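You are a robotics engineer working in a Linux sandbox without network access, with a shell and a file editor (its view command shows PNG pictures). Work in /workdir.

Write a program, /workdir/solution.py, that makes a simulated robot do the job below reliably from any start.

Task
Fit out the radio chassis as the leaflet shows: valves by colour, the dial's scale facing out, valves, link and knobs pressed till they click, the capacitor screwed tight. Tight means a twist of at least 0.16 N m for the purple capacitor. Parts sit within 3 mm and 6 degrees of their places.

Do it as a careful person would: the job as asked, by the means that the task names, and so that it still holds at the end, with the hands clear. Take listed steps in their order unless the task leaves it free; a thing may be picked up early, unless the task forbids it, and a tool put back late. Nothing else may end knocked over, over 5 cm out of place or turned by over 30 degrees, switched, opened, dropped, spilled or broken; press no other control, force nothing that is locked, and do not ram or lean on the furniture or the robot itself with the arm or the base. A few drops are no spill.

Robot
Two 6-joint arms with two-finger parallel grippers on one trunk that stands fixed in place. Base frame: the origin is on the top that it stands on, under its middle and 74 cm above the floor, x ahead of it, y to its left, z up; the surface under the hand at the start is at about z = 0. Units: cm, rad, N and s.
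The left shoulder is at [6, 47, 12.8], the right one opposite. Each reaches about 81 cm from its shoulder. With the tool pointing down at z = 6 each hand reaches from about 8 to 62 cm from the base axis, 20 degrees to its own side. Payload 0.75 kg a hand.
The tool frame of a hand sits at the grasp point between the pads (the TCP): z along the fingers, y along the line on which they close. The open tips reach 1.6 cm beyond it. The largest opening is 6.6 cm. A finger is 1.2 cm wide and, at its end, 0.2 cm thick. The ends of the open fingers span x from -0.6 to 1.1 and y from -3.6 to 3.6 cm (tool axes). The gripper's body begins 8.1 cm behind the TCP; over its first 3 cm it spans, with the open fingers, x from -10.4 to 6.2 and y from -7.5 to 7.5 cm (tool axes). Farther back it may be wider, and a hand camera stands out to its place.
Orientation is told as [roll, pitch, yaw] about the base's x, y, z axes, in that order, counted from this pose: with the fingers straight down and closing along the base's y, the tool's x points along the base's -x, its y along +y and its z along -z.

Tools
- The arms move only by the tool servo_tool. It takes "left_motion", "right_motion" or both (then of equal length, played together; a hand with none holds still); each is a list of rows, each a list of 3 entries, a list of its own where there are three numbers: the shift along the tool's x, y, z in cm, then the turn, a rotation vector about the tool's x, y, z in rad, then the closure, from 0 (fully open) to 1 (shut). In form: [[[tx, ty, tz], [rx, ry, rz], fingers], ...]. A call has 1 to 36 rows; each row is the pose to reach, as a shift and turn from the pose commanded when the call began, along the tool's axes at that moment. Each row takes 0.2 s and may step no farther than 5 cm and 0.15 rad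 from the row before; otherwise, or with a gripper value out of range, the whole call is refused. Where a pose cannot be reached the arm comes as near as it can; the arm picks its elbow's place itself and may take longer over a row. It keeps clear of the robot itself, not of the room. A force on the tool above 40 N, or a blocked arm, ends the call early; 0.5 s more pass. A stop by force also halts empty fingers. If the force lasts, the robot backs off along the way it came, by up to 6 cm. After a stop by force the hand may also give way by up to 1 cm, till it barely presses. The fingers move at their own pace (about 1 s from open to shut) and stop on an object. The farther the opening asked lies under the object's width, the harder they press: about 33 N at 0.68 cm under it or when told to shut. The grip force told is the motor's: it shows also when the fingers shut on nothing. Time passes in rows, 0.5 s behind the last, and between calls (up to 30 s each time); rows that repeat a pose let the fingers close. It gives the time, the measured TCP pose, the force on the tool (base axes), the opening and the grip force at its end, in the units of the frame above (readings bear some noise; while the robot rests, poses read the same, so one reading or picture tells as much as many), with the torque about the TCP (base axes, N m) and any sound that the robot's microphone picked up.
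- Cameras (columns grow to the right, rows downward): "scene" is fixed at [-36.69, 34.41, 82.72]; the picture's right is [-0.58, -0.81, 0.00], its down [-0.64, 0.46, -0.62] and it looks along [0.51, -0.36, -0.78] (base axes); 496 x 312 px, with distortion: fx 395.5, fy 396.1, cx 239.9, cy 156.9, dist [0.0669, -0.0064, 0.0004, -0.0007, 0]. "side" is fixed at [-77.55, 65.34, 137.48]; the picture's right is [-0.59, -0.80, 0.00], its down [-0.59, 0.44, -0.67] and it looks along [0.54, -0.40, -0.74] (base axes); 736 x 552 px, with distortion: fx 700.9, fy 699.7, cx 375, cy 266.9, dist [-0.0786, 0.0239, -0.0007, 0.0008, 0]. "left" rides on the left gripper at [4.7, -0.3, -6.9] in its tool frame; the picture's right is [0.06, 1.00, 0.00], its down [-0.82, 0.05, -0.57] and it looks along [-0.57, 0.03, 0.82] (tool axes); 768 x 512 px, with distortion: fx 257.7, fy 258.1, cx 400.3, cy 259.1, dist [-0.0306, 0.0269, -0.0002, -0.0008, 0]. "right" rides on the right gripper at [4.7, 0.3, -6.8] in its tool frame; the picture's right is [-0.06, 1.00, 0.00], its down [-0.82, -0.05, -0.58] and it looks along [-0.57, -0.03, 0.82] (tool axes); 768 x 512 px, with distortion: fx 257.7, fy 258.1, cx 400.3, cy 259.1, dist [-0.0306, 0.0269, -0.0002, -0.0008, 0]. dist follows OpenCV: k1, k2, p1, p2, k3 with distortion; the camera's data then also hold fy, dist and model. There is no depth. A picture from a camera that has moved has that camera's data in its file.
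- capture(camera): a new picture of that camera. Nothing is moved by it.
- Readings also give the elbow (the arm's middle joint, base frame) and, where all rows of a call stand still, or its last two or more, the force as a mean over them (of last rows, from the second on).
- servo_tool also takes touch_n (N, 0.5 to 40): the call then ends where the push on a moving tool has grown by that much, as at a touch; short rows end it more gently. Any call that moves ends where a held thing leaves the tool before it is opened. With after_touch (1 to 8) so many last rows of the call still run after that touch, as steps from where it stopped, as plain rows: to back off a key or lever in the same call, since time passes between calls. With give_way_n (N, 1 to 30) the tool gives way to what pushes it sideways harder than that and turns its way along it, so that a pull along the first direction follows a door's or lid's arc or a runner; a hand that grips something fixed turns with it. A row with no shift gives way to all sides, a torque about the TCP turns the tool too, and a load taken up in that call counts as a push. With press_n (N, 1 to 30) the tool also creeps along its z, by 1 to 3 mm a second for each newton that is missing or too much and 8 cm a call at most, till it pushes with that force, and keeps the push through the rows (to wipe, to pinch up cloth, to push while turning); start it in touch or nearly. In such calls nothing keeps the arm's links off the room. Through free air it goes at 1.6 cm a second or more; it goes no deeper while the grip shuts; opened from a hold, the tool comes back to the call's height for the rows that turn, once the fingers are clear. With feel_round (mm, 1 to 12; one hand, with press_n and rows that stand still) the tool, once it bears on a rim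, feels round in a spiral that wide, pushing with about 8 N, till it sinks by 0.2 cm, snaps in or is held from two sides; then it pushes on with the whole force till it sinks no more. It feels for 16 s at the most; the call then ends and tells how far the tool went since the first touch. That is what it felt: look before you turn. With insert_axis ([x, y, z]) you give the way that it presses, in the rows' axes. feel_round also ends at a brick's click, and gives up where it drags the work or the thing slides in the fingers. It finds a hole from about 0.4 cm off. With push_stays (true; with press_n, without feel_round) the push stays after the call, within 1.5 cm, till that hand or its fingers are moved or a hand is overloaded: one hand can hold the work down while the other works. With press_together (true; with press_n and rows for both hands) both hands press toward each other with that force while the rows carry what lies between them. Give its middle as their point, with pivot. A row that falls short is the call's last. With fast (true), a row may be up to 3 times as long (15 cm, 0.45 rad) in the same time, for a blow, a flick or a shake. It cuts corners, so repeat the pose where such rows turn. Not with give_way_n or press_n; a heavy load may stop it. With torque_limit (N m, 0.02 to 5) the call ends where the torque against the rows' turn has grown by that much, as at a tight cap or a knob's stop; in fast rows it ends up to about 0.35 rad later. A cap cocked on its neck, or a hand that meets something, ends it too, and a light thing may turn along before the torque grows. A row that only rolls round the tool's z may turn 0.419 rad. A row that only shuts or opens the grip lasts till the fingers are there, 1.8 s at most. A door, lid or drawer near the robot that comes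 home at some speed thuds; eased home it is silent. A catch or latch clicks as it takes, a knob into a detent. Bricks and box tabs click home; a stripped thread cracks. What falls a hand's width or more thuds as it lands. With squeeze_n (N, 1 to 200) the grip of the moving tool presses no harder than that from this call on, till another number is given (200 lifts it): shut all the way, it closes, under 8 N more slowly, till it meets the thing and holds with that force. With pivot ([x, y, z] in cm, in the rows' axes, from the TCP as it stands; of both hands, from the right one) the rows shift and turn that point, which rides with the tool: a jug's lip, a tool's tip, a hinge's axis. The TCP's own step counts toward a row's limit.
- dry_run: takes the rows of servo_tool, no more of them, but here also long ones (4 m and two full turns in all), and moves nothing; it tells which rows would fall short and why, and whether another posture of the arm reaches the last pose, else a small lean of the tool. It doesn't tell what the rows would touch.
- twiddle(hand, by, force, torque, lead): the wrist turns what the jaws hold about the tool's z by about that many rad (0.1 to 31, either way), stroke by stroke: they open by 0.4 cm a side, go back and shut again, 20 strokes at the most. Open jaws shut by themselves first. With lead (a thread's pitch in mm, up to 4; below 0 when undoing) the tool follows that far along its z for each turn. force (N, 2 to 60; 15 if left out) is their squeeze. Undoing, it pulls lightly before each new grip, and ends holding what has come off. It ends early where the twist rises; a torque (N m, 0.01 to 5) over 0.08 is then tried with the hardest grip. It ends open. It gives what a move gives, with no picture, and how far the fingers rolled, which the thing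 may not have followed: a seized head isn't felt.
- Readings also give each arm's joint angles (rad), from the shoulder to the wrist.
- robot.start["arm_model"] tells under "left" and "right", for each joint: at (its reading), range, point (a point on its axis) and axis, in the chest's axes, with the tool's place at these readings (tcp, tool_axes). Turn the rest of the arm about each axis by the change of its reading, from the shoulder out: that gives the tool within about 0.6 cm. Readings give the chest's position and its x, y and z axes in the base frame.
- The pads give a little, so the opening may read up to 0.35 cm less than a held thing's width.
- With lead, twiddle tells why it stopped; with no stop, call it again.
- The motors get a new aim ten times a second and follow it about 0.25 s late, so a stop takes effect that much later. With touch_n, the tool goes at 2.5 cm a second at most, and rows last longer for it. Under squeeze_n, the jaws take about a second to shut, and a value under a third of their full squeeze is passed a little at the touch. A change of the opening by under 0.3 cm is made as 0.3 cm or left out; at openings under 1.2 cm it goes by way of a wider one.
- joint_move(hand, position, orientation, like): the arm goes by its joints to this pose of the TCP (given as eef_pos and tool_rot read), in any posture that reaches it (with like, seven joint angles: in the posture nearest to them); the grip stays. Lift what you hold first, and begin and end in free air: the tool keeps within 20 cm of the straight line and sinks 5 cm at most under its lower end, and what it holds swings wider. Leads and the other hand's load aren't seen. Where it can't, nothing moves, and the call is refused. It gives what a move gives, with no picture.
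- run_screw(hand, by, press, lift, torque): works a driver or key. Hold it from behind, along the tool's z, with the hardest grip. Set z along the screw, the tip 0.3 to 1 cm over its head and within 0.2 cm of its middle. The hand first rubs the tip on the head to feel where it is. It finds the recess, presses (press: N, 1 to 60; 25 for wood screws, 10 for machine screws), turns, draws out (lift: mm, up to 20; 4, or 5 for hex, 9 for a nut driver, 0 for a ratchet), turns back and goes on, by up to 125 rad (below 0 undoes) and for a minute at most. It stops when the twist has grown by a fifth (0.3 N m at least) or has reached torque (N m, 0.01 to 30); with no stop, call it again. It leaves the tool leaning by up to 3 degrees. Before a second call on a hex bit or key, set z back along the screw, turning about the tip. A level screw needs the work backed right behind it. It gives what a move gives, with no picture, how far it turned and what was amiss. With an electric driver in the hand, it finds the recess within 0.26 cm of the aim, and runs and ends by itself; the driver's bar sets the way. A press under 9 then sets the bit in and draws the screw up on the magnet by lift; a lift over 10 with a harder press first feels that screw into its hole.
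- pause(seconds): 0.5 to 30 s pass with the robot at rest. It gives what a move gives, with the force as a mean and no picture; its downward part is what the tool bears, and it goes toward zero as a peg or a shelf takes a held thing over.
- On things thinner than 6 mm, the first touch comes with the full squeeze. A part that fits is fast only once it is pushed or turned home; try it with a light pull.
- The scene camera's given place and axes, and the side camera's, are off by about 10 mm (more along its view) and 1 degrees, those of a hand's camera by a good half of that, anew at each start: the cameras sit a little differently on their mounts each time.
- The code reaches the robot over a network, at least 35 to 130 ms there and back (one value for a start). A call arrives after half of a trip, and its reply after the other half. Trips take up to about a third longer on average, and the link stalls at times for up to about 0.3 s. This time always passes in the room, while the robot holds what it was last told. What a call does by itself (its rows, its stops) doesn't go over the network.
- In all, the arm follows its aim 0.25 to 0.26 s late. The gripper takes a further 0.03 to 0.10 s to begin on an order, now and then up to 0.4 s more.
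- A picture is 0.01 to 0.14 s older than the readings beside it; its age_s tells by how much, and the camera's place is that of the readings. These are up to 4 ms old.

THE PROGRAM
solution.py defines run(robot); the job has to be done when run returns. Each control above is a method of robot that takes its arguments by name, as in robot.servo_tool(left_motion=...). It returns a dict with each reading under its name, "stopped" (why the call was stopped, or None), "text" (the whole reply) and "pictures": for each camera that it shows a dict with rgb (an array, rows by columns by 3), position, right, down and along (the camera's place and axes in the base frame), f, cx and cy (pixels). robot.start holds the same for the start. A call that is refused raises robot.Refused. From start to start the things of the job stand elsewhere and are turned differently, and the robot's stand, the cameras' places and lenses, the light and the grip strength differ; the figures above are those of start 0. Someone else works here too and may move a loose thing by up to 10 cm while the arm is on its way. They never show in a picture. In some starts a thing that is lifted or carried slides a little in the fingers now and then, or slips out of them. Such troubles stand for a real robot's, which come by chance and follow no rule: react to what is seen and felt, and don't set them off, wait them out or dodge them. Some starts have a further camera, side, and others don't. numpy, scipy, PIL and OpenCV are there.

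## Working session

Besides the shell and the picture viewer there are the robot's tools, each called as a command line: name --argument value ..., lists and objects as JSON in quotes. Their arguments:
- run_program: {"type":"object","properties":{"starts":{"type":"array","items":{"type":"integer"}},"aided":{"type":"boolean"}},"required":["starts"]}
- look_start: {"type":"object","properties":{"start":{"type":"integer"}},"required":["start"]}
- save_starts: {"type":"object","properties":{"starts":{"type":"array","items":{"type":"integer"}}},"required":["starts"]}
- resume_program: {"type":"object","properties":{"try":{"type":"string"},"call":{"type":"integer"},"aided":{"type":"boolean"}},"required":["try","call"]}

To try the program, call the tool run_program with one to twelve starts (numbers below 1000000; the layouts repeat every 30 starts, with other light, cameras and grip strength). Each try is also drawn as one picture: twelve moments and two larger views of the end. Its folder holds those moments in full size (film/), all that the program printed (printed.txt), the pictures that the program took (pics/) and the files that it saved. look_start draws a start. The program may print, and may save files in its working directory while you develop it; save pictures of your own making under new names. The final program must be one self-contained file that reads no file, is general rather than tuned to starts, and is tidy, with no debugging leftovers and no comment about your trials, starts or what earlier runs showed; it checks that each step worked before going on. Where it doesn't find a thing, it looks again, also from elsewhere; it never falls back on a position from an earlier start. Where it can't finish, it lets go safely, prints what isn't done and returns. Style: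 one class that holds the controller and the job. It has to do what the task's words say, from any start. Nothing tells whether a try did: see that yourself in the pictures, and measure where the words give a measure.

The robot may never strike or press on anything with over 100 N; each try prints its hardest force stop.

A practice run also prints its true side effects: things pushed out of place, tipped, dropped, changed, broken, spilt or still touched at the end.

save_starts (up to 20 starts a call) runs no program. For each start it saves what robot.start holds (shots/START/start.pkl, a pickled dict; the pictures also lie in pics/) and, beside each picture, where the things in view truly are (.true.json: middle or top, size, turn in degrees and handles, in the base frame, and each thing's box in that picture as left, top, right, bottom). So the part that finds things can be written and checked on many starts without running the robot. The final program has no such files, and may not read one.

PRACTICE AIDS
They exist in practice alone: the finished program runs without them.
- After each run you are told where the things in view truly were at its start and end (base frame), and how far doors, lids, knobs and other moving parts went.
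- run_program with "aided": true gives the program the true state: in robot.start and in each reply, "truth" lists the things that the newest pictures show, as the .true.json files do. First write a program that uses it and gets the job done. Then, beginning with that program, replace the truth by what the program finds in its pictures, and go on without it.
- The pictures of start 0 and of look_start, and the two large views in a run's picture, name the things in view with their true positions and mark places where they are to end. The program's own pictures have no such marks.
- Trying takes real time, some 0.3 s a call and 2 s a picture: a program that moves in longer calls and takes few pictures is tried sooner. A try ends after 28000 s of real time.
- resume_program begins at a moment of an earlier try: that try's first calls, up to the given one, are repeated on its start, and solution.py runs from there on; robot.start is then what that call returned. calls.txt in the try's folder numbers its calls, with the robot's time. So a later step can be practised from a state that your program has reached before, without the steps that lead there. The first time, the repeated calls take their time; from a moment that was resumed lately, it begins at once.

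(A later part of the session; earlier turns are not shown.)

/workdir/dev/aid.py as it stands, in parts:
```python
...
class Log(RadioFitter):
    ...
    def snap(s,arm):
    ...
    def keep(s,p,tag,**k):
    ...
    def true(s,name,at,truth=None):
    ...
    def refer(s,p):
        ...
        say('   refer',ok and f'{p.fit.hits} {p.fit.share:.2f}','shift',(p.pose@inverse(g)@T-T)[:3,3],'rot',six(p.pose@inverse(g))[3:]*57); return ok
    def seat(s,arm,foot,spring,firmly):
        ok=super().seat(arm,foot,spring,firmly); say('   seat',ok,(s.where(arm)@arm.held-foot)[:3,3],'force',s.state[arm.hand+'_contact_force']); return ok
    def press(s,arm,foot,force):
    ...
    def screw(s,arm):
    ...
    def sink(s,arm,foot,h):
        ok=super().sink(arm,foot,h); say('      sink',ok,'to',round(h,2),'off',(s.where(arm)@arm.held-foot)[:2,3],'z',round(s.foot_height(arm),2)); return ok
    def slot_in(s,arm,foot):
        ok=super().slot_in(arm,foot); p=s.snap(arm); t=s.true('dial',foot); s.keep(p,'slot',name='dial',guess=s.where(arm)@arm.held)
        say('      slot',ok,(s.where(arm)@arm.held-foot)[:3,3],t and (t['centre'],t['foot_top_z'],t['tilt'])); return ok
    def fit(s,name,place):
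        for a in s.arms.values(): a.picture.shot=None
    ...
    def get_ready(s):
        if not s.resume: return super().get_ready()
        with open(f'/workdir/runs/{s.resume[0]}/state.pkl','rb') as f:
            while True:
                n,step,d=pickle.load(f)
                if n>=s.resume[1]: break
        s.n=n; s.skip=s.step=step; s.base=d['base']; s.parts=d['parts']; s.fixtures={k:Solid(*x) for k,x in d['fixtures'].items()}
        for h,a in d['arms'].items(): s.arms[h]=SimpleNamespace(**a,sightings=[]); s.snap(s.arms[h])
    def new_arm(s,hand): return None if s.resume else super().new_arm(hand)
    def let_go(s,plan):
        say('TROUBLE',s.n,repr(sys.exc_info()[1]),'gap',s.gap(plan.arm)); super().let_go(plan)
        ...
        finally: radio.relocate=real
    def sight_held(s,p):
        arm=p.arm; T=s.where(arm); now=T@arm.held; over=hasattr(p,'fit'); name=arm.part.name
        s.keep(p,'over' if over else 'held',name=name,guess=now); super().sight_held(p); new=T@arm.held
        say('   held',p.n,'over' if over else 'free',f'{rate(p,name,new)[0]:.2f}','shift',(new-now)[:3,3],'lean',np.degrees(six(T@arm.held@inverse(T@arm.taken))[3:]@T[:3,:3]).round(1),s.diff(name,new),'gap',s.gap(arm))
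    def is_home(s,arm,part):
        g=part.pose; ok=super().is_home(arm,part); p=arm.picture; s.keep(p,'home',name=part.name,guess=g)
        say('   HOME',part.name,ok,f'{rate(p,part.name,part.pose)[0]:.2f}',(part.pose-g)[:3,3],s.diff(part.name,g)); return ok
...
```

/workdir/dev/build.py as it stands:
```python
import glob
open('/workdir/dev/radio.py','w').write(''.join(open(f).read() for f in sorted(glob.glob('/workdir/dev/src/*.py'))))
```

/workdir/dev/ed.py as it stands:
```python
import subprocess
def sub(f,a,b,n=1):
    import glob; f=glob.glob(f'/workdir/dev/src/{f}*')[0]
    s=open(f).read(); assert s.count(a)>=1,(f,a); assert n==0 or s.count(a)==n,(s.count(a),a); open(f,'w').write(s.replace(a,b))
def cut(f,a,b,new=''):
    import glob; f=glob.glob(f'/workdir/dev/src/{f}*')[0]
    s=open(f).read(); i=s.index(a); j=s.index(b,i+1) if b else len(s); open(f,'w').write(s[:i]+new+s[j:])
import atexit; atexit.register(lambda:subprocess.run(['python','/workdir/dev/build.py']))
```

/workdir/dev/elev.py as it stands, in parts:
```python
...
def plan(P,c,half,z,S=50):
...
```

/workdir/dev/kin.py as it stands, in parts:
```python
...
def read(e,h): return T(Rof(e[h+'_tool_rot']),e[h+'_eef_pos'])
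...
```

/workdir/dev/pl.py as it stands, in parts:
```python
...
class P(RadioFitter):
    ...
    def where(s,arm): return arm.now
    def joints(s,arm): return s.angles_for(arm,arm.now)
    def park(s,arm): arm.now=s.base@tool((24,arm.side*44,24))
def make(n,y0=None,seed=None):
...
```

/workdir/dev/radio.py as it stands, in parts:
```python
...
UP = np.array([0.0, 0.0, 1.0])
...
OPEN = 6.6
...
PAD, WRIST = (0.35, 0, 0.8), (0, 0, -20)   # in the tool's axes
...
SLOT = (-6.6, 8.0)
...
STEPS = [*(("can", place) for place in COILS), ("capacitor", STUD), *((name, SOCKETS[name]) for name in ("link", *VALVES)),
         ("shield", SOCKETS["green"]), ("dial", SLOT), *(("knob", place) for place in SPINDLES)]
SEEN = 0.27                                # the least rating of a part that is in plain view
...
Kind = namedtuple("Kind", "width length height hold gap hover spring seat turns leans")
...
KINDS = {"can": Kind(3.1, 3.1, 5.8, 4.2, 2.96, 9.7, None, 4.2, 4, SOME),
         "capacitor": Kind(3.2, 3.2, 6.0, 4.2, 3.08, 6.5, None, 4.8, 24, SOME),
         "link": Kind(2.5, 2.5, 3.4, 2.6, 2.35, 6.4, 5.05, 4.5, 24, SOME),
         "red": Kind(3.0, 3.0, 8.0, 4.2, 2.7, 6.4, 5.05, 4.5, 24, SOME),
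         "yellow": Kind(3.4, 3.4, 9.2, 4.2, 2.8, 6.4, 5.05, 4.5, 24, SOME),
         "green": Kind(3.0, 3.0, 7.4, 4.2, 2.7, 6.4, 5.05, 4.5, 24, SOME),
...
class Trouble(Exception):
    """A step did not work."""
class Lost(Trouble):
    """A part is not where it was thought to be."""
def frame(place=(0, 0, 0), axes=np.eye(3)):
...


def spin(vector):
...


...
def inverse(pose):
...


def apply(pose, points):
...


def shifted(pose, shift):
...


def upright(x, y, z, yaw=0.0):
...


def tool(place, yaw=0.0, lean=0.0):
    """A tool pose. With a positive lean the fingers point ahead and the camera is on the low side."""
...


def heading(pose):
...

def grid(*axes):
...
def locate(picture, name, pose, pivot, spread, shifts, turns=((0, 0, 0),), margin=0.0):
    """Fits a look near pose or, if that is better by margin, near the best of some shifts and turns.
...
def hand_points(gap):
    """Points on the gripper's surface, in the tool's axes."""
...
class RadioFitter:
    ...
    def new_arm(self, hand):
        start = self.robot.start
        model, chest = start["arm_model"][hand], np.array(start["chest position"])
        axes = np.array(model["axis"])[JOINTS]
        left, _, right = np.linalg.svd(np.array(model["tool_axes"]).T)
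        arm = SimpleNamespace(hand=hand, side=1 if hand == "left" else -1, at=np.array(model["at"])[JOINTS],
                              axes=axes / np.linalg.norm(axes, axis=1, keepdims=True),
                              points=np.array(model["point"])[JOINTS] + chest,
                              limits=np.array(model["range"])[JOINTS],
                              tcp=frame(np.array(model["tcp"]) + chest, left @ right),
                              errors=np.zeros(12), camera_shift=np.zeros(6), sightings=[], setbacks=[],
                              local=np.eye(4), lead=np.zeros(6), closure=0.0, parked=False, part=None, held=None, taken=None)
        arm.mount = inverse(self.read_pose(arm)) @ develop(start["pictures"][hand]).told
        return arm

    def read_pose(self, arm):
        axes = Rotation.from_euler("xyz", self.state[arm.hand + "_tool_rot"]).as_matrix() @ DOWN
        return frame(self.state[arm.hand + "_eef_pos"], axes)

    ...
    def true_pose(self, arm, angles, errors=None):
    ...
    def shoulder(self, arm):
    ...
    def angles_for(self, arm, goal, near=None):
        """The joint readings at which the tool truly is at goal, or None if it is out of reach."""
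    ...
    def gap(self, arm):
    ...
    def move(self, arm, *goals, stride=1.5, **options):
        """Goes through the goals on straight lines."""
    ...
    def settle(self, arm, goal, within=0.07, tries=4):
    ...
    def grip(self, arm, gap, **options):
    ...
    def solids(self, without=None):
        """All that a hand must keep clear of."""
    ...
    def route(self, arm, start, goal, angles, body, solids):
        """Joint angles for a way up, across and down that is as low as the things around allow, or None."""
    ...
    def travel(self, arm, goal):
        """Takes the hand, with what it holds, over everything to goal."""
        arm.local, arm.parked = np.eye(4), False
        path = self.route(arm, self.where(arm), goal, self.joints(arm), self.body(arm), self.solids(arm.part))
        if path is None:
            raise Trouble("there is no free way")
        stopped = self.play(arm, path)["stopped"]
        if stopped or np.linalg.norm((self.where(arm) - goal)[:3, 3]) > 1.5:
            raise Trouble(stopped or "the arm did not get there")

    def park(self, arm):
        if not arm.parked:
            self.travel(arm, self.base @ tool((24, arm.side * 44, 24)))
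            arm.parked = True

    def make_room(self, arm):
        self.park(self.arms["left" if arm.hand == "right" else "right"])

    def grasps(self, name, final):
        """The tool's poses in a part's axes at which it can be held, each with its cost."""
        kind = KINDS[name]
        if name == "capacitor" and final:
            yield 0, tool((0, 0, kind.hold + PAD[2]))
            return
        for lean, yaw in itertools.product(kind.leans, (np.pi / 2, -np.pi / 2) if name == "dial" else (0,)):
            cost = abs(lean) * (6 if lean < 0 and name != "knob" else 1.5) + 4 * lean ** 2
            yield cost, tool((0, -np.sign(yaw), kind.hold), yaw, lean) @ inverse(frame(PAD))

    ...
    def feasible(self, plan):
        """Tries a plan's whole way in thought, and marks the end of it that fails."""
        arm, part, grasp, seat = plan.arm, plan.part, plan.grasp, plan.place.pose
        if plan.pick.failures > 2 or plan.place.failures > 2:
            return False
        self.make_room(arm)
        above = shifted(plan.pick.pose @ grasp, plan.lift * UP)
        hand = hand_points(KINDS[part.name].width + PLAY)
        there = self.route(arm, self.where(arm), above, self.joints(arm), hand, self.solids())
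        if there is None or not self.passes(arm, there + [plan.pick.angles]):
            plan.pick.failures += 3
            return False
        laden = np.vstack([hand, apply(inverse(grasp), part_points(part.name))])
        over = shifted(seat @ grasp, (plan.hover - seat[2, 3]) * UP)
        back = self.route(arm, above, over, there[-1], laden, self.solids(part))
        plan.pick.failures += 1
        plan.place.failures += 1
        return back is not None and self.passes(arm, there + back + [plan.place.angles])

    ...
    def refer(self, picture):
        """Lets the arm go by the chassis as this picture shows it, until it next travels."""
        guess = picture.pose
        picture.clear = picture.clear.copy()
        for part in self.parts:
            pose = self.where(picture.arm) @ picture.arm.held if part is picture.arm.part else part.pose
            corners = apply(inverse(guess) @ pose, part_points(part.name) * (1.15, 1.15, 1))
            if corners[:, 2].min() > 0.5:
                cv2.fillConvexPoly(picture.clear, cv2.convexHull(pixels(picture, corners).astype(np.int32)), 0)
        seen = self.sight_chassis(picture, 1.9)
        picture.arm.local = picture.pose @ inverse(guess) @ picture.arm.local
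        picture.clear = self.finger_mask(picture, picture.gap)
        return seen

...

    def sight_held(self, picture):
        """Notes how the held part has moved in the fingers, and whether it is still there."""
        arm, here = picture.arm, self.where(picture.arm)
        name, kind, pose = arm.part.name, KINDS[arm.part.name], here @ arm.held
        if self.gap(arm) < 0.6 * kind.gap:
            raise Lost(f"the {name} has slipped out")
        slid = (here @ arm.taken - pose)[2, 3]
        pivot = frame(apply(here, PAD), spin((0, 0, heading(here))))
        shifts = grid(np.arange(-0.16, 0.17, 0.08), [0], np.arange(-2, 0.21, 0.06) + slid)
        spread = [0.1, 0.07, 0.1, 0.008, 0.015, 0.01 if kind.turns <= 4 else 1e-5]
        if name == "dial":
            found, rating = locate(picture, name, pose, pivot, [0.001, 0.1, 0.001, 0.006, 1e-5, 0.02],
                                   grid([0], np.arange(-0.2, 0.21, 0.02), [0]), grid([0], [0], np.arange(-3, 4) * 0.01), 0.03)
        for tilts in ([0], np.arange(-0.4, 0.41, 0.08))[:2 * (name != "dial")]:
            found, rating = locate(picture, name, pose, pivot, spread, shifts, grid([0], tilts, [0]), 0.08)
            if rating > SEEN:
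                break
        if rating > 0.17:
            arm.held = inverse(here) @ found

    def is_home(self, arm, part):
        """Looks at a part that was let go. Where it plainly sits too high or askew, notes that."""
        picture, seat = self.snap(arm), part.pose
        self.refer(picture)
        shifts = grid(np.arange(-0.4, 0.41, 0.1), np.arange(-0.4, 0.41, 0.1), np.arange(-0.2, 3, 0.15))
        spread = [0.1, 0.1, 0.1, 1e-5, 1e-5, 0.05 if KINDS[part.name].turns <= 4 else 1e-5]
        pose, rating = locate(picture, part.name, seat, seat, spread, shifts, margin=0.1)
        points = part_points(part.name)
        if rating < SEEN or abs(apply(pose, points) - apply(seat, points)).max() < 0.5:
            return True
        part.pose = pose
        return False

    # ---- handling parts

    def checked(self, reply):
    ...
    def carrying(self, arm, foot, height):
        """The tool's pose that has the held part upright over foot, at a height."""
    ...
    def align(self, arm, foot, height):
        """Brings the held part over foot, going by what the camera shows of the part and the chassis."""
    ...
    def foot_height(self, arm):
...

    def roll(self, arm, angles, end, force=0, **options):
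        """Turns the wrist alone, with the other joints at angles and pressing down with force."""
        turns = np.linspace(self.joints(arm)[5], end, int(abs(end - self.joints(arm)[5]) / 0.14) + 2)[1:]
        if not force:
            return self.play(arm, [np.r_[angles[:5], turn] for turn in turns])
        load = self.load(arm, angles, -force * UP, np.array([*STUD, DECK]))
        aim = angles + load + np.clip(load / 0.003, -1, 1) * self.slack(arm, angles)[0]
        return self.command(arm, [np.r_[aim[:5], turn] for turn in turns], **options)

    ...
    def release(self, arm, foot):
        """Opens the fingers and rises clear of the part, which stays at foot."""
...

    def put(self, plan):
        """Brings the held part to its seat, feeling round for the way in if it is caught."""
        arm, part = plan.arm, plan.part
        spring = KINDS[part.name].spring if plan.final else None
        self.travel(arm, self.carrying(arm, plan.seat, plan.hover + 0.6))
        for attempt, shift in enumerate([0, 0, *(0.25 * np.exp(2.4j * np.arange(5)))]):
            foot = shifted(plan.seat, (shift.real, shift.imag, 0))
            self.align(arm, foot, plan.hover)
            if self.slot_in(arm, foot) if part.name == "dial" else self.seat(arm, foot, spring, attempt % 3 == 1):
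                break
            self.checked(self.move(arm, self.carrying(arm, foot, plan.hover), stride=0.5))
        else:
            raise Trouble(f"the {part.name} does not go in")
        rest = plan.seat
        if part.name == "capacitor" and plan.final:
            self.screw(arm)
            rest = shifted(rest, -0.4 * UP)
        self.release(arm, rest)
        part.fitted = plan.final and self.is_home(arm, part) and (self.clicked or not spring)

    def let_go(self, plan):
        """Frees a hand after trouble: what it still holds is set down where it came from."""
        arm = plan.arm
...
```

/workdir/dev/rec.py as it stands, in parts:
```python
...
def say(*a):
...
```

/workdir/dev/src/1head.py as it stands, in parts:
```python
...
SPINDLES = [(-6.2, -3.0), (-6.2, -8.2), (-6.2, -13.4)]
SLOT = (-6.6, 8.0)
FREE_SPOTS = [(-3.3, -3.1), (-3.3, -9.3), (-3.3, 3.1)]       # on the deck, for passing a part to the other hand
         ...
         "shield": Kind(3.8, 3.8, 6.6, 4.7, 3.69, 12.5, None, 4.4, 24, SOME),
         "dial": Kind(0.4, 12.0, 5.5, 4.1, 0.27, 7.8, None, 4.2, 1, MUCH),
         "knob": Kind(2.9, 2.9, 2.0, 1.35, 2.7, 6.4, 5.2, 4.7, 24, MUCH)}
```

```bash
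cd /workdir/dev; python - <<'E'
from ed import *
sub('1head','SLOT = (-6.6, 8.0)','SLOT = (-6.68, 8.0)')
sub('1head','"dial": Kind(0.4, 12.0, 5.5, 4.1, 0.27, 7.8,','"dial": Kind(0.4, 12.0, 5.5, 4.1, 0.27, 8.6,')
sub('5arm','closure=0.0, parked=False, part=None','closure=0.0, post=None, part=None')
sub('5arm','''    def read_pose(''','''    def other(self, arm):
        return self.arms["left" if arm.hand == "right" else "right"]

    def read_pose(''')
sub('6plan','arm.local, arm.parked = np.eye(4), False','arm.local, arm.post = np.eye(4), None')
cut('6plan','    def park(','    def grasps(','''    def park(self, arm):
        if arm.post != "parked":
            self.travel(arm, self.base @ tool((24, arm.side * 44, 24)))
            arm.post = "parked"

    def watch(self, arm):
        """Has a free hand face the dial's place, since the hand that holds the dial sees it only edgewise."""
        with contextlib.suppress(Trouble):
            self.grip(arm, OPEN)
            self.travel(arm, tool((-22, SLOT[1] + 9 * arm.side, 11), -0.5 * arm.side, 0.55))
            arm.post = "watching"

''')
for f in ('6plan','7see','8find'): sub(f,'self.make_room(arm)','self.park(self.other(arm))')
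sub('6plan','''            cost = abs(lean) * (6 if lean < 0 and name != "knob" else 1.5) + 4 * lean ** 2
''','''            cost = abs(lean) * (6 if lean < 0 and name != "knob" else 1.5) + 4 * lean ** 2 + 3 * (yaw < 0)
''')
sub('8find','''            pose = self.where(picture.arm) @ picture.arm.held if part is picture.arm.part else part.pose
''','''            pose = next((self.where(arm) @ arm.held for arm in self.arms.values() if arm.part is part), part.pose)
''')
cut('8find','    def sight_held(','    def is_home(','''    def sight_held(self, picture):
        """Notes how the held part has moved in the fingers, and whether it is still there."""
        arm, here = picture.arm, self.where(picture.arm)
        name, kind, pose = arm.part.name, KINDS[arm.part.name], here @ arm.held
        if self.gap(arm) < 0.6 * kind.gap:
            raise Lost(f"the {name} has slipped out")
        pivot = frame(apply(here, PAD), spin((0, 0, heading(here))))
        if name == "dial":
            arm.held = inverse(here) @ self.sight_dial(picture, pose, pivot)
            return
        shifts = grid(np.arange(-0.16, 0.17, 0.08), [0], np.arange(-2, 0.21, 0.06) + (here @ arm.taken - pose)[2, 3])
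        spread = [0.1, 0.07, 0.1, 0.008, 0.015, 0.01 if kind.turns <= 4 else 1e-5]
        for tilts in ([0], np.arange(-0.4, 0.41, 0.08)):
            found, rating = locate(picture, name, pose, pivot, spread, shifts, grid([0], tilts, [0]), 0.08)
            if rating > SEEN:
                break
        if rating > 0.17:
            arm.held = inverse(here) @ found

    def sight_dial(self, picture, pose, pivot):
        """The held dial's pose: within its plane as the watching hand sees it, and across as its own hand does."""
        watcher = self.other(picture.arm)
        if watcher.post == "watching":
            view = self.snap(watcher)
            self.refer(view)
            found, rating = locate(view, "dial", pose, pivot, [0.2, 1e-3, 0.2, 1e-5, 0.03, 1e-5],
                                   grid(np.arange(-0.75, 0.8, 0.15), [0], np.arange(-1.95, 0.8, 0.15)),
                                   grid([0], np.arange(-12, 13) * 0.03, [0]), 0.03)
            pose = found if rating > 0.17 else pose
        found, rating = locate(picture, "dial", pose, pivot, [1e-3, 0.1, 1e-3, 0.006, 1e-5, 0.02],
                               grid([0], np.arange(-0.2, 0.21, 0.02), [0]), grid([0], [0], np.arange(-3, 4) * 0.01), 0.03)
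        return found if rating > 0.17 else pose

''')
cut('9job','    def seat(','    def roll(','''    def seat(self, arm, foot, plan, firmly):
        """Lowers the held part onto foot and presses it home, but not hard while it seems to stand on a rim."""
        spring, self.clicked = plan.final and KINDS[plan.part.name].spring, False
        self.align(arm, foot, plan.hover)
        if not self.sink(arm, foot, spring or foot[2, 3] + 0.2):
            return False
        for force in (8, 13, 17, 21, 25, 29) if spring else ():
            above = self.foot_height(arm) - foot[2, 3]
            amiss = force > 13 and (above < -0.3 or above > 0.68 and not firmly)
            if self.clicked or amiss or self.press(arm, foot, force)["stopped"]:
                break
        self.press(arm, foot, 4)
        return self.clicked if spring else self.foot_height(arm) < foot[2, 3] + 0.45

    def slot_in(self, arm, foot, plan):
        """Lets the dial's near end into its post first and draws it up to that post's back, then levels it."""
        near = np.sign(self.shoulder(arm)[1] - foot[1, 3])
        loose, snug, level = (foot @ frame((0, near * shift, 0), spin((-tilt * near, 0, 0)))
                              for shift, tilt in ((-0.35, 0.16), (0.25, 0.16), (0.27, 0)))

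        def corners_under(height):
            self.sight_held(self.snap(arm))
            return apply(self.where(arm) @ arm.held, [(0, -6, 0), (0, 6, 0)])[:, 2].max() < height

        self.align(arm, loose, plan.hover)
        if not self.sink(arm, loose, 6.9):
            return False
        self.settle(arm, self.carrying(arm, snug, 6.9), 0.1, 2)
        self.checked(self.move(arm, self.carrying(arm, level, 5.8), stride=0.2, free=False))
        if not corners_under(6.7):
            return False
        self.checked(self.move(arm, self.carrying(arm, foot, 5.3), self.carrying(arm, foot, 4.4), stride=0.2, free=False))
        for force in (8, 4):
            self.press(arm, foot, force)
        return corners_under(5.2)

''')
cut('9job','    def put(','    def let_go(','''    def put(self, plan):
        """Brings the held part to its seat, feeling round for the way in if it is caught."""
        arm, part, watcher = plan.arm, plan.part, self.other(plan.arm)
        if part.name == "dial":
            self.watch(watcher)
        self.travel(arm, self.carrying(arm, plan.seat, plan.hover + 0.6))
        for attempt, shift in enumerate([0, 0, *(0.25 * np.exp(2.4j * np.arange(5)))]):
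            foot = shifted(plan.seat, (shift.real, shift.imag, 0))
            if self.slot_in(arm, foot, plan) if part.name == "dial" else self.seat(arm, foot, plan, attempt % 3 == 1):
                break
            self.checked(self.move(arm, shifted(self.where(arm), (plan.hover - self.foot_height(arm)) * UP), stride=0.5))
        else:
            raise Trouble(f"the {part.name} does not go in")
        rest = plan.seat
        if part.name == "capacitor" and plan.final:
            self.screw(arm)
            rest = shifted(rest, -0.4 * UP)
        self.release(arm, rest)
        part.fitted = (plan.final and self.is_home(watcher if watcher.post == "watching" else arm, part)
                       and (self.clicked or not KINDS[part.name].spring))

''')
E
python - <<'E'
s=open('/workdir/dev/aid.py').read()
s=s.replace("def seat(s,arm,foot,spring,firmly):\n        ok=super().seat(arm,foot,spring,firmly)","def seat(s,arm,foot,*a):\n        ok=super().seat(arm,foot,*a)")
s=s.replace("""    def slot_in(s,arm,foot):
        ok=super().slot_in(arm,foot); p=s.snap(arm); t=s.true('dial',foot); s.keep(p,'slot',name='dial',guess=s.where(arm)@arm.held)
        say('      slot',ok,(s.where(arm)@arm.held-foot)[:3,3],t and (t['centre'],t['foot_top_z'],t['tilt'])); return ok
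""","""    def slot_in(s,arm,foot,plan):
        ok=super().slot_in(arm,foot,plan); say('      slot',ok,(s.where(arm)@arm.held-foot)[:3,3],s.state[arm.hand+'_contact_force']); return ok
    def sight_dial(s,p,pose,pivot):
        real=radio.locate
        def spy(v,name,g,*a):
            q,r=real(v,name,g,*a)
            if v is not p: s.keep(v,'watch',name='dial',guess=g,pivot=pivot)
            t=s.true('dial',q); C=t and np.array([*(np.array(t['centre'][:2])-(19,s.y0)),np.mean(t['foot_top_z'])])-apply(q,2.75*UP)
            say('      own' if v is p else '      watch',f'{r:.2f}','shift',(q-g)[:3,3],'tilt',np.degrees(np.arcsin(q[2,1])).round(1),'true-est',C,t and t['tilt']); return q,r
        radio.locate=spy
        try: return super().sight_dial(p,pose,pivot)
        finally: radio.locate=real
""")
s=s.replace("for h,a in d['arms'].items(): s.arms[h]=SimpleNamespace(**a,sightings=[]); s.snap(s.arms[h])","for h,a in d['arms'].items(): a.setdefault('post','parked' if a.get('parked') else None); s.arms[h]=SimpleNamespace(**a,sightings=[])\n        for a in s.arms.values(): s.snap(a)")
open('/workdir/dev/aid.py','w').write(s)
E
cat > wv2.py <<'E'
from pl import *
from scipy.spatial import cKDTree
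for n,y0,leans in ((2,0,(0.2,0.4)),(29,5,(0.4,0.6)),(3,10,(0.55,0.75))):
    s=make(n,y0); s.parts=[SimpleNamespace(name=nm,pose=upright(*pl,KINDS[nm].seat),fitted=True) for nm,pl in STEPS[:10]]
    H=cKDTree(np.vstack([apply(tool((-6.6,7,z+4.1),np.pi/2,l)@inverse(frame(PAD)),hand_points(1.8)) for l in leans for z in (4.2,8.5)]))
    a=s.arms['left']; W=tool((-22,17,11),-.5,.55); P=s.base@tool((24,44,24)); body=hand_points(OPEN)
    path=s.route(a,W,P,s.angles_for(a,W),body,s.solids())
    print(y0,np.array([H.query(apply(s.true_pose(a,q),body))[0].min() for q in path]).round(0))
E
python wv2.py; cat rec.py; grep -n "STEP 10\|STEP 2 " ../runs/018_start*/say.txt
```

```text
0 [ 7.  7.  6.  5.  5.  4.  4.  5.  7.  8.  8.  9. 10. 12. 14. 16. 19. 21. 23. 23. 23.]
5 [ 8.  8.  7.  6.  5.  4.  5.  5.  5.  5.  6.  7.  7.  9. 10. 11. 14. 16. 19. 21. 21. 21.]
10 [10. 10.  8.  6.  4.  2.  2.  3.  2.  2.  3.  3.  5.  6.  7.  8. 11. 14. 16. 18. 18. 18.]
"""recording wrapper for development"""
import pickle, cv2, time, numpy as np
class Rec:
    def __init__(s,robot):
        s.r=robot; s.Refused=robot.Refused; s.start=robot.start; s.n=0; s.rec('start',{},robot.start)
    def rec(s,name,kw,rep):
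        e={k:v for k,v in rep.items() if k!='pictures'}
        e['pictures']={c:{**p,'rgb':cv2.imencode('.png',p['rgb'][...,::-1])[1]} for c,p in (rep.get('pictures') or {}).items()}
        e['call']=name; e['kw']=kw; e['n']=s.n
        with open('log.pkl','ab') as f: pickle.dump(e,f)
    def note(s,**kw):
        with open('log.pkl','ab') as f: pickle.dump(dict(call='note',n=s.n,pictures={},**kw),f)
    def __getattr__(s,name):
        def f(**kw):
            rep=getattr(s.r,name)(**kw); s.n+=1; s.rec(name,kw,rep); return rep
        return f
def say(*a):
    np.set_printoptions(suppress=True,precision=2,linewidth=200)
    with open('say.txt','a') as f: print(*a,file=f)
../runs/018_start19/say.txt:57:STEP 2 capacitor call 146
../runs/018_start19/say.txt:206:STEP 10 dial call 475
../runs/018_start33/say.txt:67:STEP 2 capacitor call 164
../runs/018_start33/say.txt:219:STEP 10 dial call 499
../runs/018_start41/say.txt:55:STEP 2 capacitor call 129
../runs/018_start41/say.txt:204:STEP 10 dial call 453
../runs/018_start45/say.txt:68:STEP 2 capacitor call 163
../runs/018_start45/say.txt:223:STEP 10 dial call 498
../runs/018_start50/say.txt:55:STEP 2 capacitor call 132
../runs/018_start50/say.txt:199:STEP 10 dial call 448
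../runs/018_start51/say.txt:55:STEP 2 capacitor call 140
../runs/018_start51/say.txt:233:STEP 10 dial call 503
../runs/018_start53/say.txt:68:STEP 2 capacitor call 163
../runs/018_start53/say.txt:234:STEP 10 dial call 531
../runs/018_start55/say.txt:57:STEP 2 capacitor call 141
../runs/018_start55/say.txt:202:STEP 10 dial call 456
../runs/018_start59/say.txt:72:STEP 2 capacitor call 184
../runs/018_start62/say.txt:56:STEP 2 capacitor call 132
../runs/018_start62/say.txt:201:STEP 10 dial call 441
```

```bash
cd /workdir; ls; ls dev dev/src; wc -l dev/src/*; ls runs | tail -30
```

```text
dev
pics
runs
shots
solution.py
start0
v
dev:
__pycache__
a1.py
a2.py
a3.py
a4.py
a5.py
a6.py
a7.py
aid.py
ba0.py
ba1.py
ba2.py
ba3.pkl
ba3.py
bad.pkl
build.py
c59.py
ca.py
cam.py
cl.py
close.pkl
col.py
col2.py
core.py
dat.py
de.py
dn.py
dn2.py
dn3.py
ds.py
ds2.py
ds3.py
ds4.py
ds5.py
dset.py
dv.py
e2.py
ed.py
elev.py
fi.py
fi2.py
fr.py
fr2.py
g.npy
h.py
hm.py
kin.py
lay.py
lo.py
lo2.py
lo3.py
lo4.py
mont.py
ord.py
pl.py
pr.py
radio.py
rd.py
rec.py
rf.py
rp.py
rv.py
se.py
sh.py
sk.py
solution_log.py
src
st.py
sta.py
t1.py
t2.py
t3.py
t4.py
t5.py
t6.py
t7.py
t8.py
t9.py
vf.py
views.pkl
vis.py
vw.py
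wv.py
wv2.py
x1.py

dev/src:
1head.py
2geo.py
3vis.py
3w_look.py
4solid.py
5arm.py
6plan.py
7see.py
8find.py
9job.py
   83 dev/src/1head.py
   55 dev/src/2geo.py
  124 dev/src/3vis.py
  178 dev/src/3w_look.py
   75 dev/src/4solid.py
  202 dev/src/5arm.py
  169 dev/src/6plan.py
  142 dev/src/7see.py
  136 dev/src/8find.py
  230 dev/src/9job.py
 1394 total
015_start16
015_start19
015_start23
015_start27
015_start3
015_start4
015_start7
015_start8
016_start30
016_start31
016_start35
016_start36
016_start39
016_start41
016_start42
016_start44
016_start45
016_start47
017_start60
017_start62
018_start19
018_start33
018_start41
018_start45
018_start50
018_start51
018_start53
018_start55
018_start59
018_start62
```

```bash
cd /workdir/dev; cat src/1head.py src/2geo.py src/3vis.py
```

```text
"""Fits out a radio chassis with two light arms and their hand cameras.

Lengths are in cm. Unless told otherwise, poses are 4x4 matrices in the chassis's frame: the
origin is on the table under its middle, x points to its back, y to its left and z up. A part's
own origin is the middle of its foot.
"""
import contextlib
import functools
import itertools
import re
from collections import namedtuple
from types import SimpleNamespace

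import cv2
import numpy as np
from scipy.spatial.transform import Rotation

UP = np.array([0.0, 0.0, 1.0])
DOWN = np.diag([-1.0, 1.0, -1.0])          # the tool's axes with the fingers straight down
JOINTS = [0, 1, 3, 4, 5, 6]                # the readings that belong to real joints
STIFFNESS = np.array([70, 260, 265, 45, 115, 10]) * 100.0    # of the joints, N cm / rad
OPEN = 6.6
PLAY = 1.4                                 # how much wider than a part the fingers open for it
PAD, WRIST = (0.35, 0, 0.8), (0, 0, -20)   # in the tool's axes
REACH = 59.3                               # from shoulder to wrist, a little short of a straight arm
LUMA = np.array([0.299, 0.587, 0.114])
# A finger's outline as its camera sees it (tool axes, y counted from the pad).
FINGER = np.array([[2.02, 2.89, -4.44], [0.91, 0.02, 1.65], [-0.09, -0.02, 1.55], [-3.5, 0.93, -7.51]])

DECK, ROUNDING = 4.2, 0.27                 # the deck's height, and the radius of its edges
SOCKETS = {"red": (0.4, 12.4), "yellow": (0.4, 6.2), "green": (0.4, 0.0), "blue": (0.4, -6.2),
           "white": (0.4, -12.4), "link": (6.8, -5.4)}
COILS = [(6.8, 13.0), (6.8, 6.6)]
STUD = (6.8, 0.4)
SPINDLES = [(-6.2, -3.0), (-6.2, -8.2), (-6.2, -13.4)]
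SLOT = (-6.68, 8.0)
FREE_SPOTS = [(-3.3, -3.1), (-3.3, -9.3), (-3.3, 3.1)]       # on the deck, for passing a part to the other hand
VALVES = ("yellow", "green", "red", "white", "blue")        # in the order that leaves a hand the most room
# Colour steps are differences of log RGB, so that neither light nor colour cast changes them.
RING_STEPS = {"red": (-0.33, -0.95, -0.87), "yellow": (0.0, -0.17, -1.0), "green": (-0.82, -0.44, -0.73),
              "blue": (-0.96, -0.51, 0.15), "white": (0.4, 0.43, 0.55), "link": (-1.2, -1.2, -1.1)}
# Paints are log RGB too, counted from the table's wood. Shiny ones show only where they face up.
PAINTS = {"metal": (0.55, 0.85, 1.08), "brass": (0.25, 0.22, -0.3), "cream": (0.8, 1.03, 1.2),
          "purple": (-0.25, -0.15, 0.75), "black": (-1.2, -1.05, -0.9), "copper": (-0.5, -1.2, -1.6),
          "hollow": (-1.9, -2.0, -1.9), "anode": (-0.58, -0.46, -0.28), "mica": (0.3, 0.55, 0.78),
          "scale": (0.75, 0.92, 0.85), "back": (-1.15, -1.2, -1.25), "strip": (0.4, -0.35, -0.25),
          "paper": (0.85, 1.1, 1.3), "red": (0.15, -0.78, -0.87), "yellow": (0.3, 0.3, -0.55),
          "green": (-0.7, 0.0, -0.33), "blue": (-0.85, -0.27, 0.45), "white": (0.25, 0.5, 0.7)}
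SHINY = ("metal", "brass", "cream")
WOOD = np.array([4.51, 4.22, 3.91])
PROFILES = {"capacitor": [(0, 0, "metal"), (1.57, 0, "metal"), (1.6, 1.24, "purple"), (1.58, 5.52, "metal"),
                          (1.6, 5.73, "metal"), (1.41, 6.05, "metal"), (0, 6.05, None)],
            "link": [(0, 1.18, "black"), (1.24, 1.18, "black"), (1.24, 3.22, "black"), (1.04, 3.42, "black"),
                     (0, 3.42, None)],
            "shield": [(0, 0, "hollow"), (1.85, 0, "copper"), (1.87, 6.5, None), (1.6, 6.57, "hollow"), (0, 6.57, None)],
            "knob": [(0, 0, "cream"), (1.46, 0, "cream"), (1.46, 1.84, "cream"), (0.79, 2.07, "brass"), (0, 2.07, None)]}
# How a loose part is sought: by a paint, that paint's height, and the height of the part's foot on its stand.
SIGNS = {"dial": ("strip", 6.1, 0.6), "can": ("metal", 5.8, 0), "capacitor": ("purple", 3.5, 0), "knob": ("cream", 2, 0),
         "shield": ("hollow", 6, 0), "link": ("black", 2.5, 0.9),
         **{name: (name, 2.8, 0.9) for name in ("red", "yellow", "green", "blue", "white")}}
STEPS = [*(("can", place) for place in COILS), ("capacitor", STUD), *((name, SOCKETS[name]) for name in ("link", *VALVES)),
         ("shield", SOCKETS["green"]), ("dial", SLOT), *(("knob", place) for place in SPINDLES)]
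SEEN = 0.27                                # the least rating of a part that is in plain view
LEANING = np.array([[0.891, 0, 0.454, 0], [0, 1, 0, 0], [-0.454, 0, 0.891, 0], [0, 0, 0, 1]])      # the leaflet's face

# hold: where the pads take the part, above its foot; gap: the opening when it is held there;
# hover, spring and seat: the foot's height over its place, where its catch begins, and when home;
# turns: in how many ways round it may be taken and set.
Kind = namedtuple("Kind", "width length height hold gap hover spring seat turns leans")
SOME, MUCH = (0, 0.15, -0.15, 0.28, -0.28, 0.38, 0.46, -0.42), (0, -0.15, 0.2, -0.3, 0.4, -0.45, 0.55, -0.6, 0.65, 0.75)
KINDS = {"can": Kind(3.1, 3.1, 5.8, 4.2, 2.96, 9.7, None, 4.2, 4, SOME),
         "capacitor": Kind(3.2, 3.2, 6.0, 4.2, 3.08, 6.5, None, 4.8, 24, SOME),
         "link": Kind(2.5, 2.5, 3.4, 2.6, 2.35, 6.4, 5.05, 4.5, 24, SOME),
         "red": Kind(3.0, 3.0, 8.0, 4.2, 2.7, 6.4, 5.05, 4.5, 24, SOME),
         "yellow": Kind(3.4, 3.4, 9.2, 4.2, 2.8, 6.4, 5.05, 4.5, 24, SOME),
         "green": Kind(3.0, 3.0, 7.4, 4.2, 2.7, 6.4, 5.05, 4.5, 24, SOME),
         "blue": Kind(3.0, 3.0, 8.8, 4.2, 2.7, 6.4, 5.05, 4.5, 24, SOME),
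         "white": Kind(3.4, 3.4, 9.9, 4.2, 2.8, 6.4, 5.05, 4.5, 24, SOME),
         "shield": Kind(3.8, 3.8, 6.6, 4.7, 3.69, 12.5, None, 4.4, 24, SOME),
         "dial": Kind(0.4, 12.0, 5.5, 4.1, 0.27, 8.6, None, 4.2, 1, MUCH),
         "knob": Kind(2.9, 2.9, 2.0, 1.35, 2.7, 6.4, 5.2, 4.7, 24, MUCH)}


class Trouble(Exception):
    """A step did not work."""


class Lost(Trouble):
    """A part is not where it was thought to be."""


def frame(place=(0, 0, 0), axes=np.eye(3)):
    pose = np.eye(4)
    pose[:3, :3], pose[:3, 3] = axes, place
    return pose


def spin(vector):
    return cv2.Rodrigues(np.asarray(vector, float))[0]


def step(six):
    return frame(six[:3], spin(six[3:]))


def six(pose):
    return np.r_[pose[:3, 3], Rotation.from_matrix(pose[:3, :3]).as_rotvec()]


def inverse(pose):
    return frame(-pose[:3, 3] @ pose[:3, :3], pose[:3, :3].T)


def apply(pose, points):
    return np.asarray(points, float) @ pose[:3, :3].T + pose[:3, 3]


def shifted(pose, shift):
    return frame(shift) @ pose


def upright(x, y, z, yaw=0.0):
    return frame((x, y, z), spin((0, 0, yaw)))


def tool(place, yaw=0.0, lean=0.0):
    """A tool pose. With a positive lean the fingers point ahead and the camera is on the low side."""
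    return frame(place, spin((0, 0, yaw)) @ spin((0, -lean, 0)) @ DOWN)


def heading(pose):
    return np.arctan2(-pose[0, 1], pose[1, 1])


def grid(*axes):
    return np.stack(np.meshgrid(*axes, indexing="ij"), -1).reshape(-1, len(axes))


# Outlines are rows of: point (3), direction (3), colour step from right to left (3), weight.

def edges(points, directions, colour=None, weight=1.0):
    rows = np.empty((len(points), 10))
    rows[:, :3], rows[:, 3:6], rows[:, 9] = points, directions, weight
    rows[:, 6:9] = np.nan if colour is None else colour
    return rows


def circle(centre, radius, count, colour=None, weight=1.0):
    angle = np.arange(count) * 2 * np.pi / count
    out = np.c_[np.cos(angle), np.sin(angle), 0 * angle]
    return edges(np.asarray(centre) + radius * out, np.cross(UP, out), colour, weight)


def line(start, end, count, colour=None, weight=1.0):
    start, way = np.asarray(start, float), np.subtract(end, start)
    along = (np.arange(count)[:, None] + 1) / (count + 1)
    return edges(start + along * way, way / np.linalg.norm(way), colour, weight)


def chassis_outline(eye):
    rows = []
    for name, place in SOCKETS.items():
        ring = circle((*place, DECK + 0.2), 2.35, 48, RING_STEPS[name], 0.3 if name == "yellow" else 1)
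        ring[:, 2] -= 0.2 * (((ring[:, :2] - place) * (eye[:2] - ring[:, :2])).sum(1) > 0)
        top = ring[:, :3] + (eye - ring[:, :3]) * 1.4 / (eye[2] - DECK)
        rows.append(ring[np.linalg.norm(top[:, :2] - place, axis=1) > 1.65])
    rows.append(circle((*STUD, DECK + 0.2), 1.19, 24, (-1.2, -1.5, -1.7)))
    corners = np.array([[1, 1, 1], [-1, 1, 1], [-1, -1, 1], [1, -1, 1]]) * (np.array([9.5, 16, DECK]) - ROUNDING)
    for ends in np.stack([corners, np.roll(corners, -1, 0)], 1):
        rim = np.cross(ends[1] - ends[0], eye - ends[0])
        if rim[2] > 0:
            rows.append(line(*(ends + ROUNDING * rim / np.linalg.norm(rim)), 24, (0.65, 0.9, 1.05)))
    rows += [circle((*place, DECK + 0.25), 0.73, 10, (-0.25, -0.45, -1.0), 0.3) for place in SPINDLES]
    return np.vstack(rows)


def finger_outline(gap):
    rows = []
    for side in (1, -1):
        corners = ((FINGER + (0, gap / 2, 0)) * (1, side, 1))[::side]
        for start, end in zip(corners, corners[1:]):
            rows.append(line(start, end, 4 + int(3 * np.linalg.norm(end - start)), (-1.3, -1.2, -1.1)))
    return np.vstack(rows)


def develop(shot):
    """A picture without lens distortion, ready for measuring."""
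    focal = np.array([shot["f"], shot.get("fy", shot["f"])])
    centre = np.array([shot["cx"], shot["cy"]])
    matrix = np.array([[focal[0], 0, centre[0]], [0, focal[1], centre[1]], [0, 0, 1]])
    height, width = shot["rgb"].shape[:2]
    across, down = cv2.initUndistortRectifyMap(matrix, np.array(shot.get("dist", [0] * 5), float), None,
                                               matrix, (width, height), cv2.CV_32FC1)
    rgb = cv2.remap(np.ascontiguousarray(shot["rgb"]), across, down, cv2.INTER_CUBIC)
    left, _, right = np.linalg.svd(np.array([shot["right"], shot["down"], shot["along"]]).T)
    clear = (across > 2) & (across < width - 3) & (down > 2) & (down < height - 3)
    rgb = cv2.GaussianBlur(rgb.astype(np.float32), (0, 0), 0.7)
    logs = np.log(rgb + 8) - WOOD.astype(np.float32)
    wood = logs[clear & (logs.std(2) < 0.1) & (abs(logs[..., 1]) < 0.7)]
    return SimpleNamespace(rgb=rgb, logs=logs - wood.sum(0) / np.float32(len(wood) + 10000), focal=focal, centre=centre,
                           clear=clear.astype(np.uint8), told=frame(shot["position"], left @ right))


def pixels(picture, points):
    """Where points given in the camera's axes lie in its picture."""
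    return points[..., :2] / np.maximum(points[..., 2:], 0.3) * picture.focal + picture.centre


def sample(image, where):
    flat = np.clip(where, -9, 4000).astype(np.float32).reshape(-1, 2)
    padded = np.concatenate([flat, np.zeros((-len(flat) % 1024 + 1024, 2), np.float32)]).reshape(-1, 1024, 2)
    values = cv2.remap(image, padded, None, cv2.INTER_LINEAR).reshape(-1, *image.shape[2:])
    return values[:len(flat)].reshape(*where.shape[:-1], *image.shape[2:])


def find_edges(picture, pose, rows, reach):
    """Seeks each outline point across its edge. pose leads into the camera's axes."""
    at = pixels(picture, apply(pose, rows[:, :3]))
    along = pixels(picture, apply(pose, rows[:, :3] + 0.01 * rows[:, 3:6])) - at
    along /= np.linalg.norm(along, axis=1, keepdims=True) + 1e-12
    across = np.c_[along[:, 1], -along[:, 0]]
    offsets = np.arange(-reach - 2, reach + 2.01, 0.5)
    probes = at[:, None] + offsets[:, None] * across[:, None]
    values = sum(sample(picture.rgb, probes + k * along[:, None]) for k in (-1, 0, 1)) / 3
    logs, wide = np.log(values + 8), values[:, 8:] - values[:, :-8]
    slope = ((values[:, 5:-3] - values[:, 3:-5]) * wide).sum(2) / np.sqrt(3 * (wide ** 2).sum(2) + 1e-6)
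    wanted = rows[:, None, 6:9]
    miss = np.linalg.norm(logs[:, 8:] - logs[:, :-8] - wanted, axis=2) / np.linalg.norm(wanted, axis=2)
    near = np.exp(-0.5 * (offsets[4:-4] / reach) ** 2)
    merit = slope * np.clip(2 * (0.85 - np.nan_to_num(miss)), 0, 1) * near
    merit = merit[:, 1:-1] * (slope[:, 1:-1] >= slope[:, 2:]) * (slope[:, 1:-1] >= slope[:, :-2])
    index, best = np.arange(len(rows)), merit.argmax(1)
    before, peak, after = (slope[index, best + k] for k in range(3))
    fine = np.clip(0.5 * (before - after) / np.minimum(before - 2 * peak + after, -1e-6), -1, 1)
    found = at + (offsets[best + 5] + 0.5 * fine)[:, None] * across
    seen = sample(picture.clear, at) > 0
    return found, across, seen, seen & (merit[index, best] > 2.0) & (sample(picture.clear, found) > 0)


def fit_outline(picture, outline, pose_of, spread, reaches=(6, 4, 3, 2, 2)):
    """Fits the parameters of pose_of (thing to camera), each expected within its spread of zero."""
    spread = np.asarray(spread, float)
    values = np.zeros(len(spread))
    for reach in reaches:
        rows = outline(inverse(pose_of(values))[:3, 3])
        found, across, seen, good = find_edges(picture, pose_of(values), rows, reach)

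        def misses(at):
            return ((pixels(picture, apply(pose_of(at), rows[:, :3])) - found) * across).sum(1)

        slopes = np.array([misses(values + 1e-4 * e) - misses(values) for e in np.eye(len(values))]).T / 1e-4
        for _ in range(6):
            miss = misses(values)
            weight = good * rows[:, 9] / (1 + (miss / max(reach / 4, 0.6)) ** 2) ** 2
            information = slopes.T @ (weight[:, None] * slopes)
            values = values - np.linalg.solve(information + np.diag(spread ** -2),
                                              slopes.T @ (weight * miss) + values / spread ** 2)
    hits = good & (abs(misses(values)) < 1)
    return SimpleNamespace(values=values, information=information, hits=int(hits.sum()),
                           share=hits.sum() / max(seen.sum(), 1))
```

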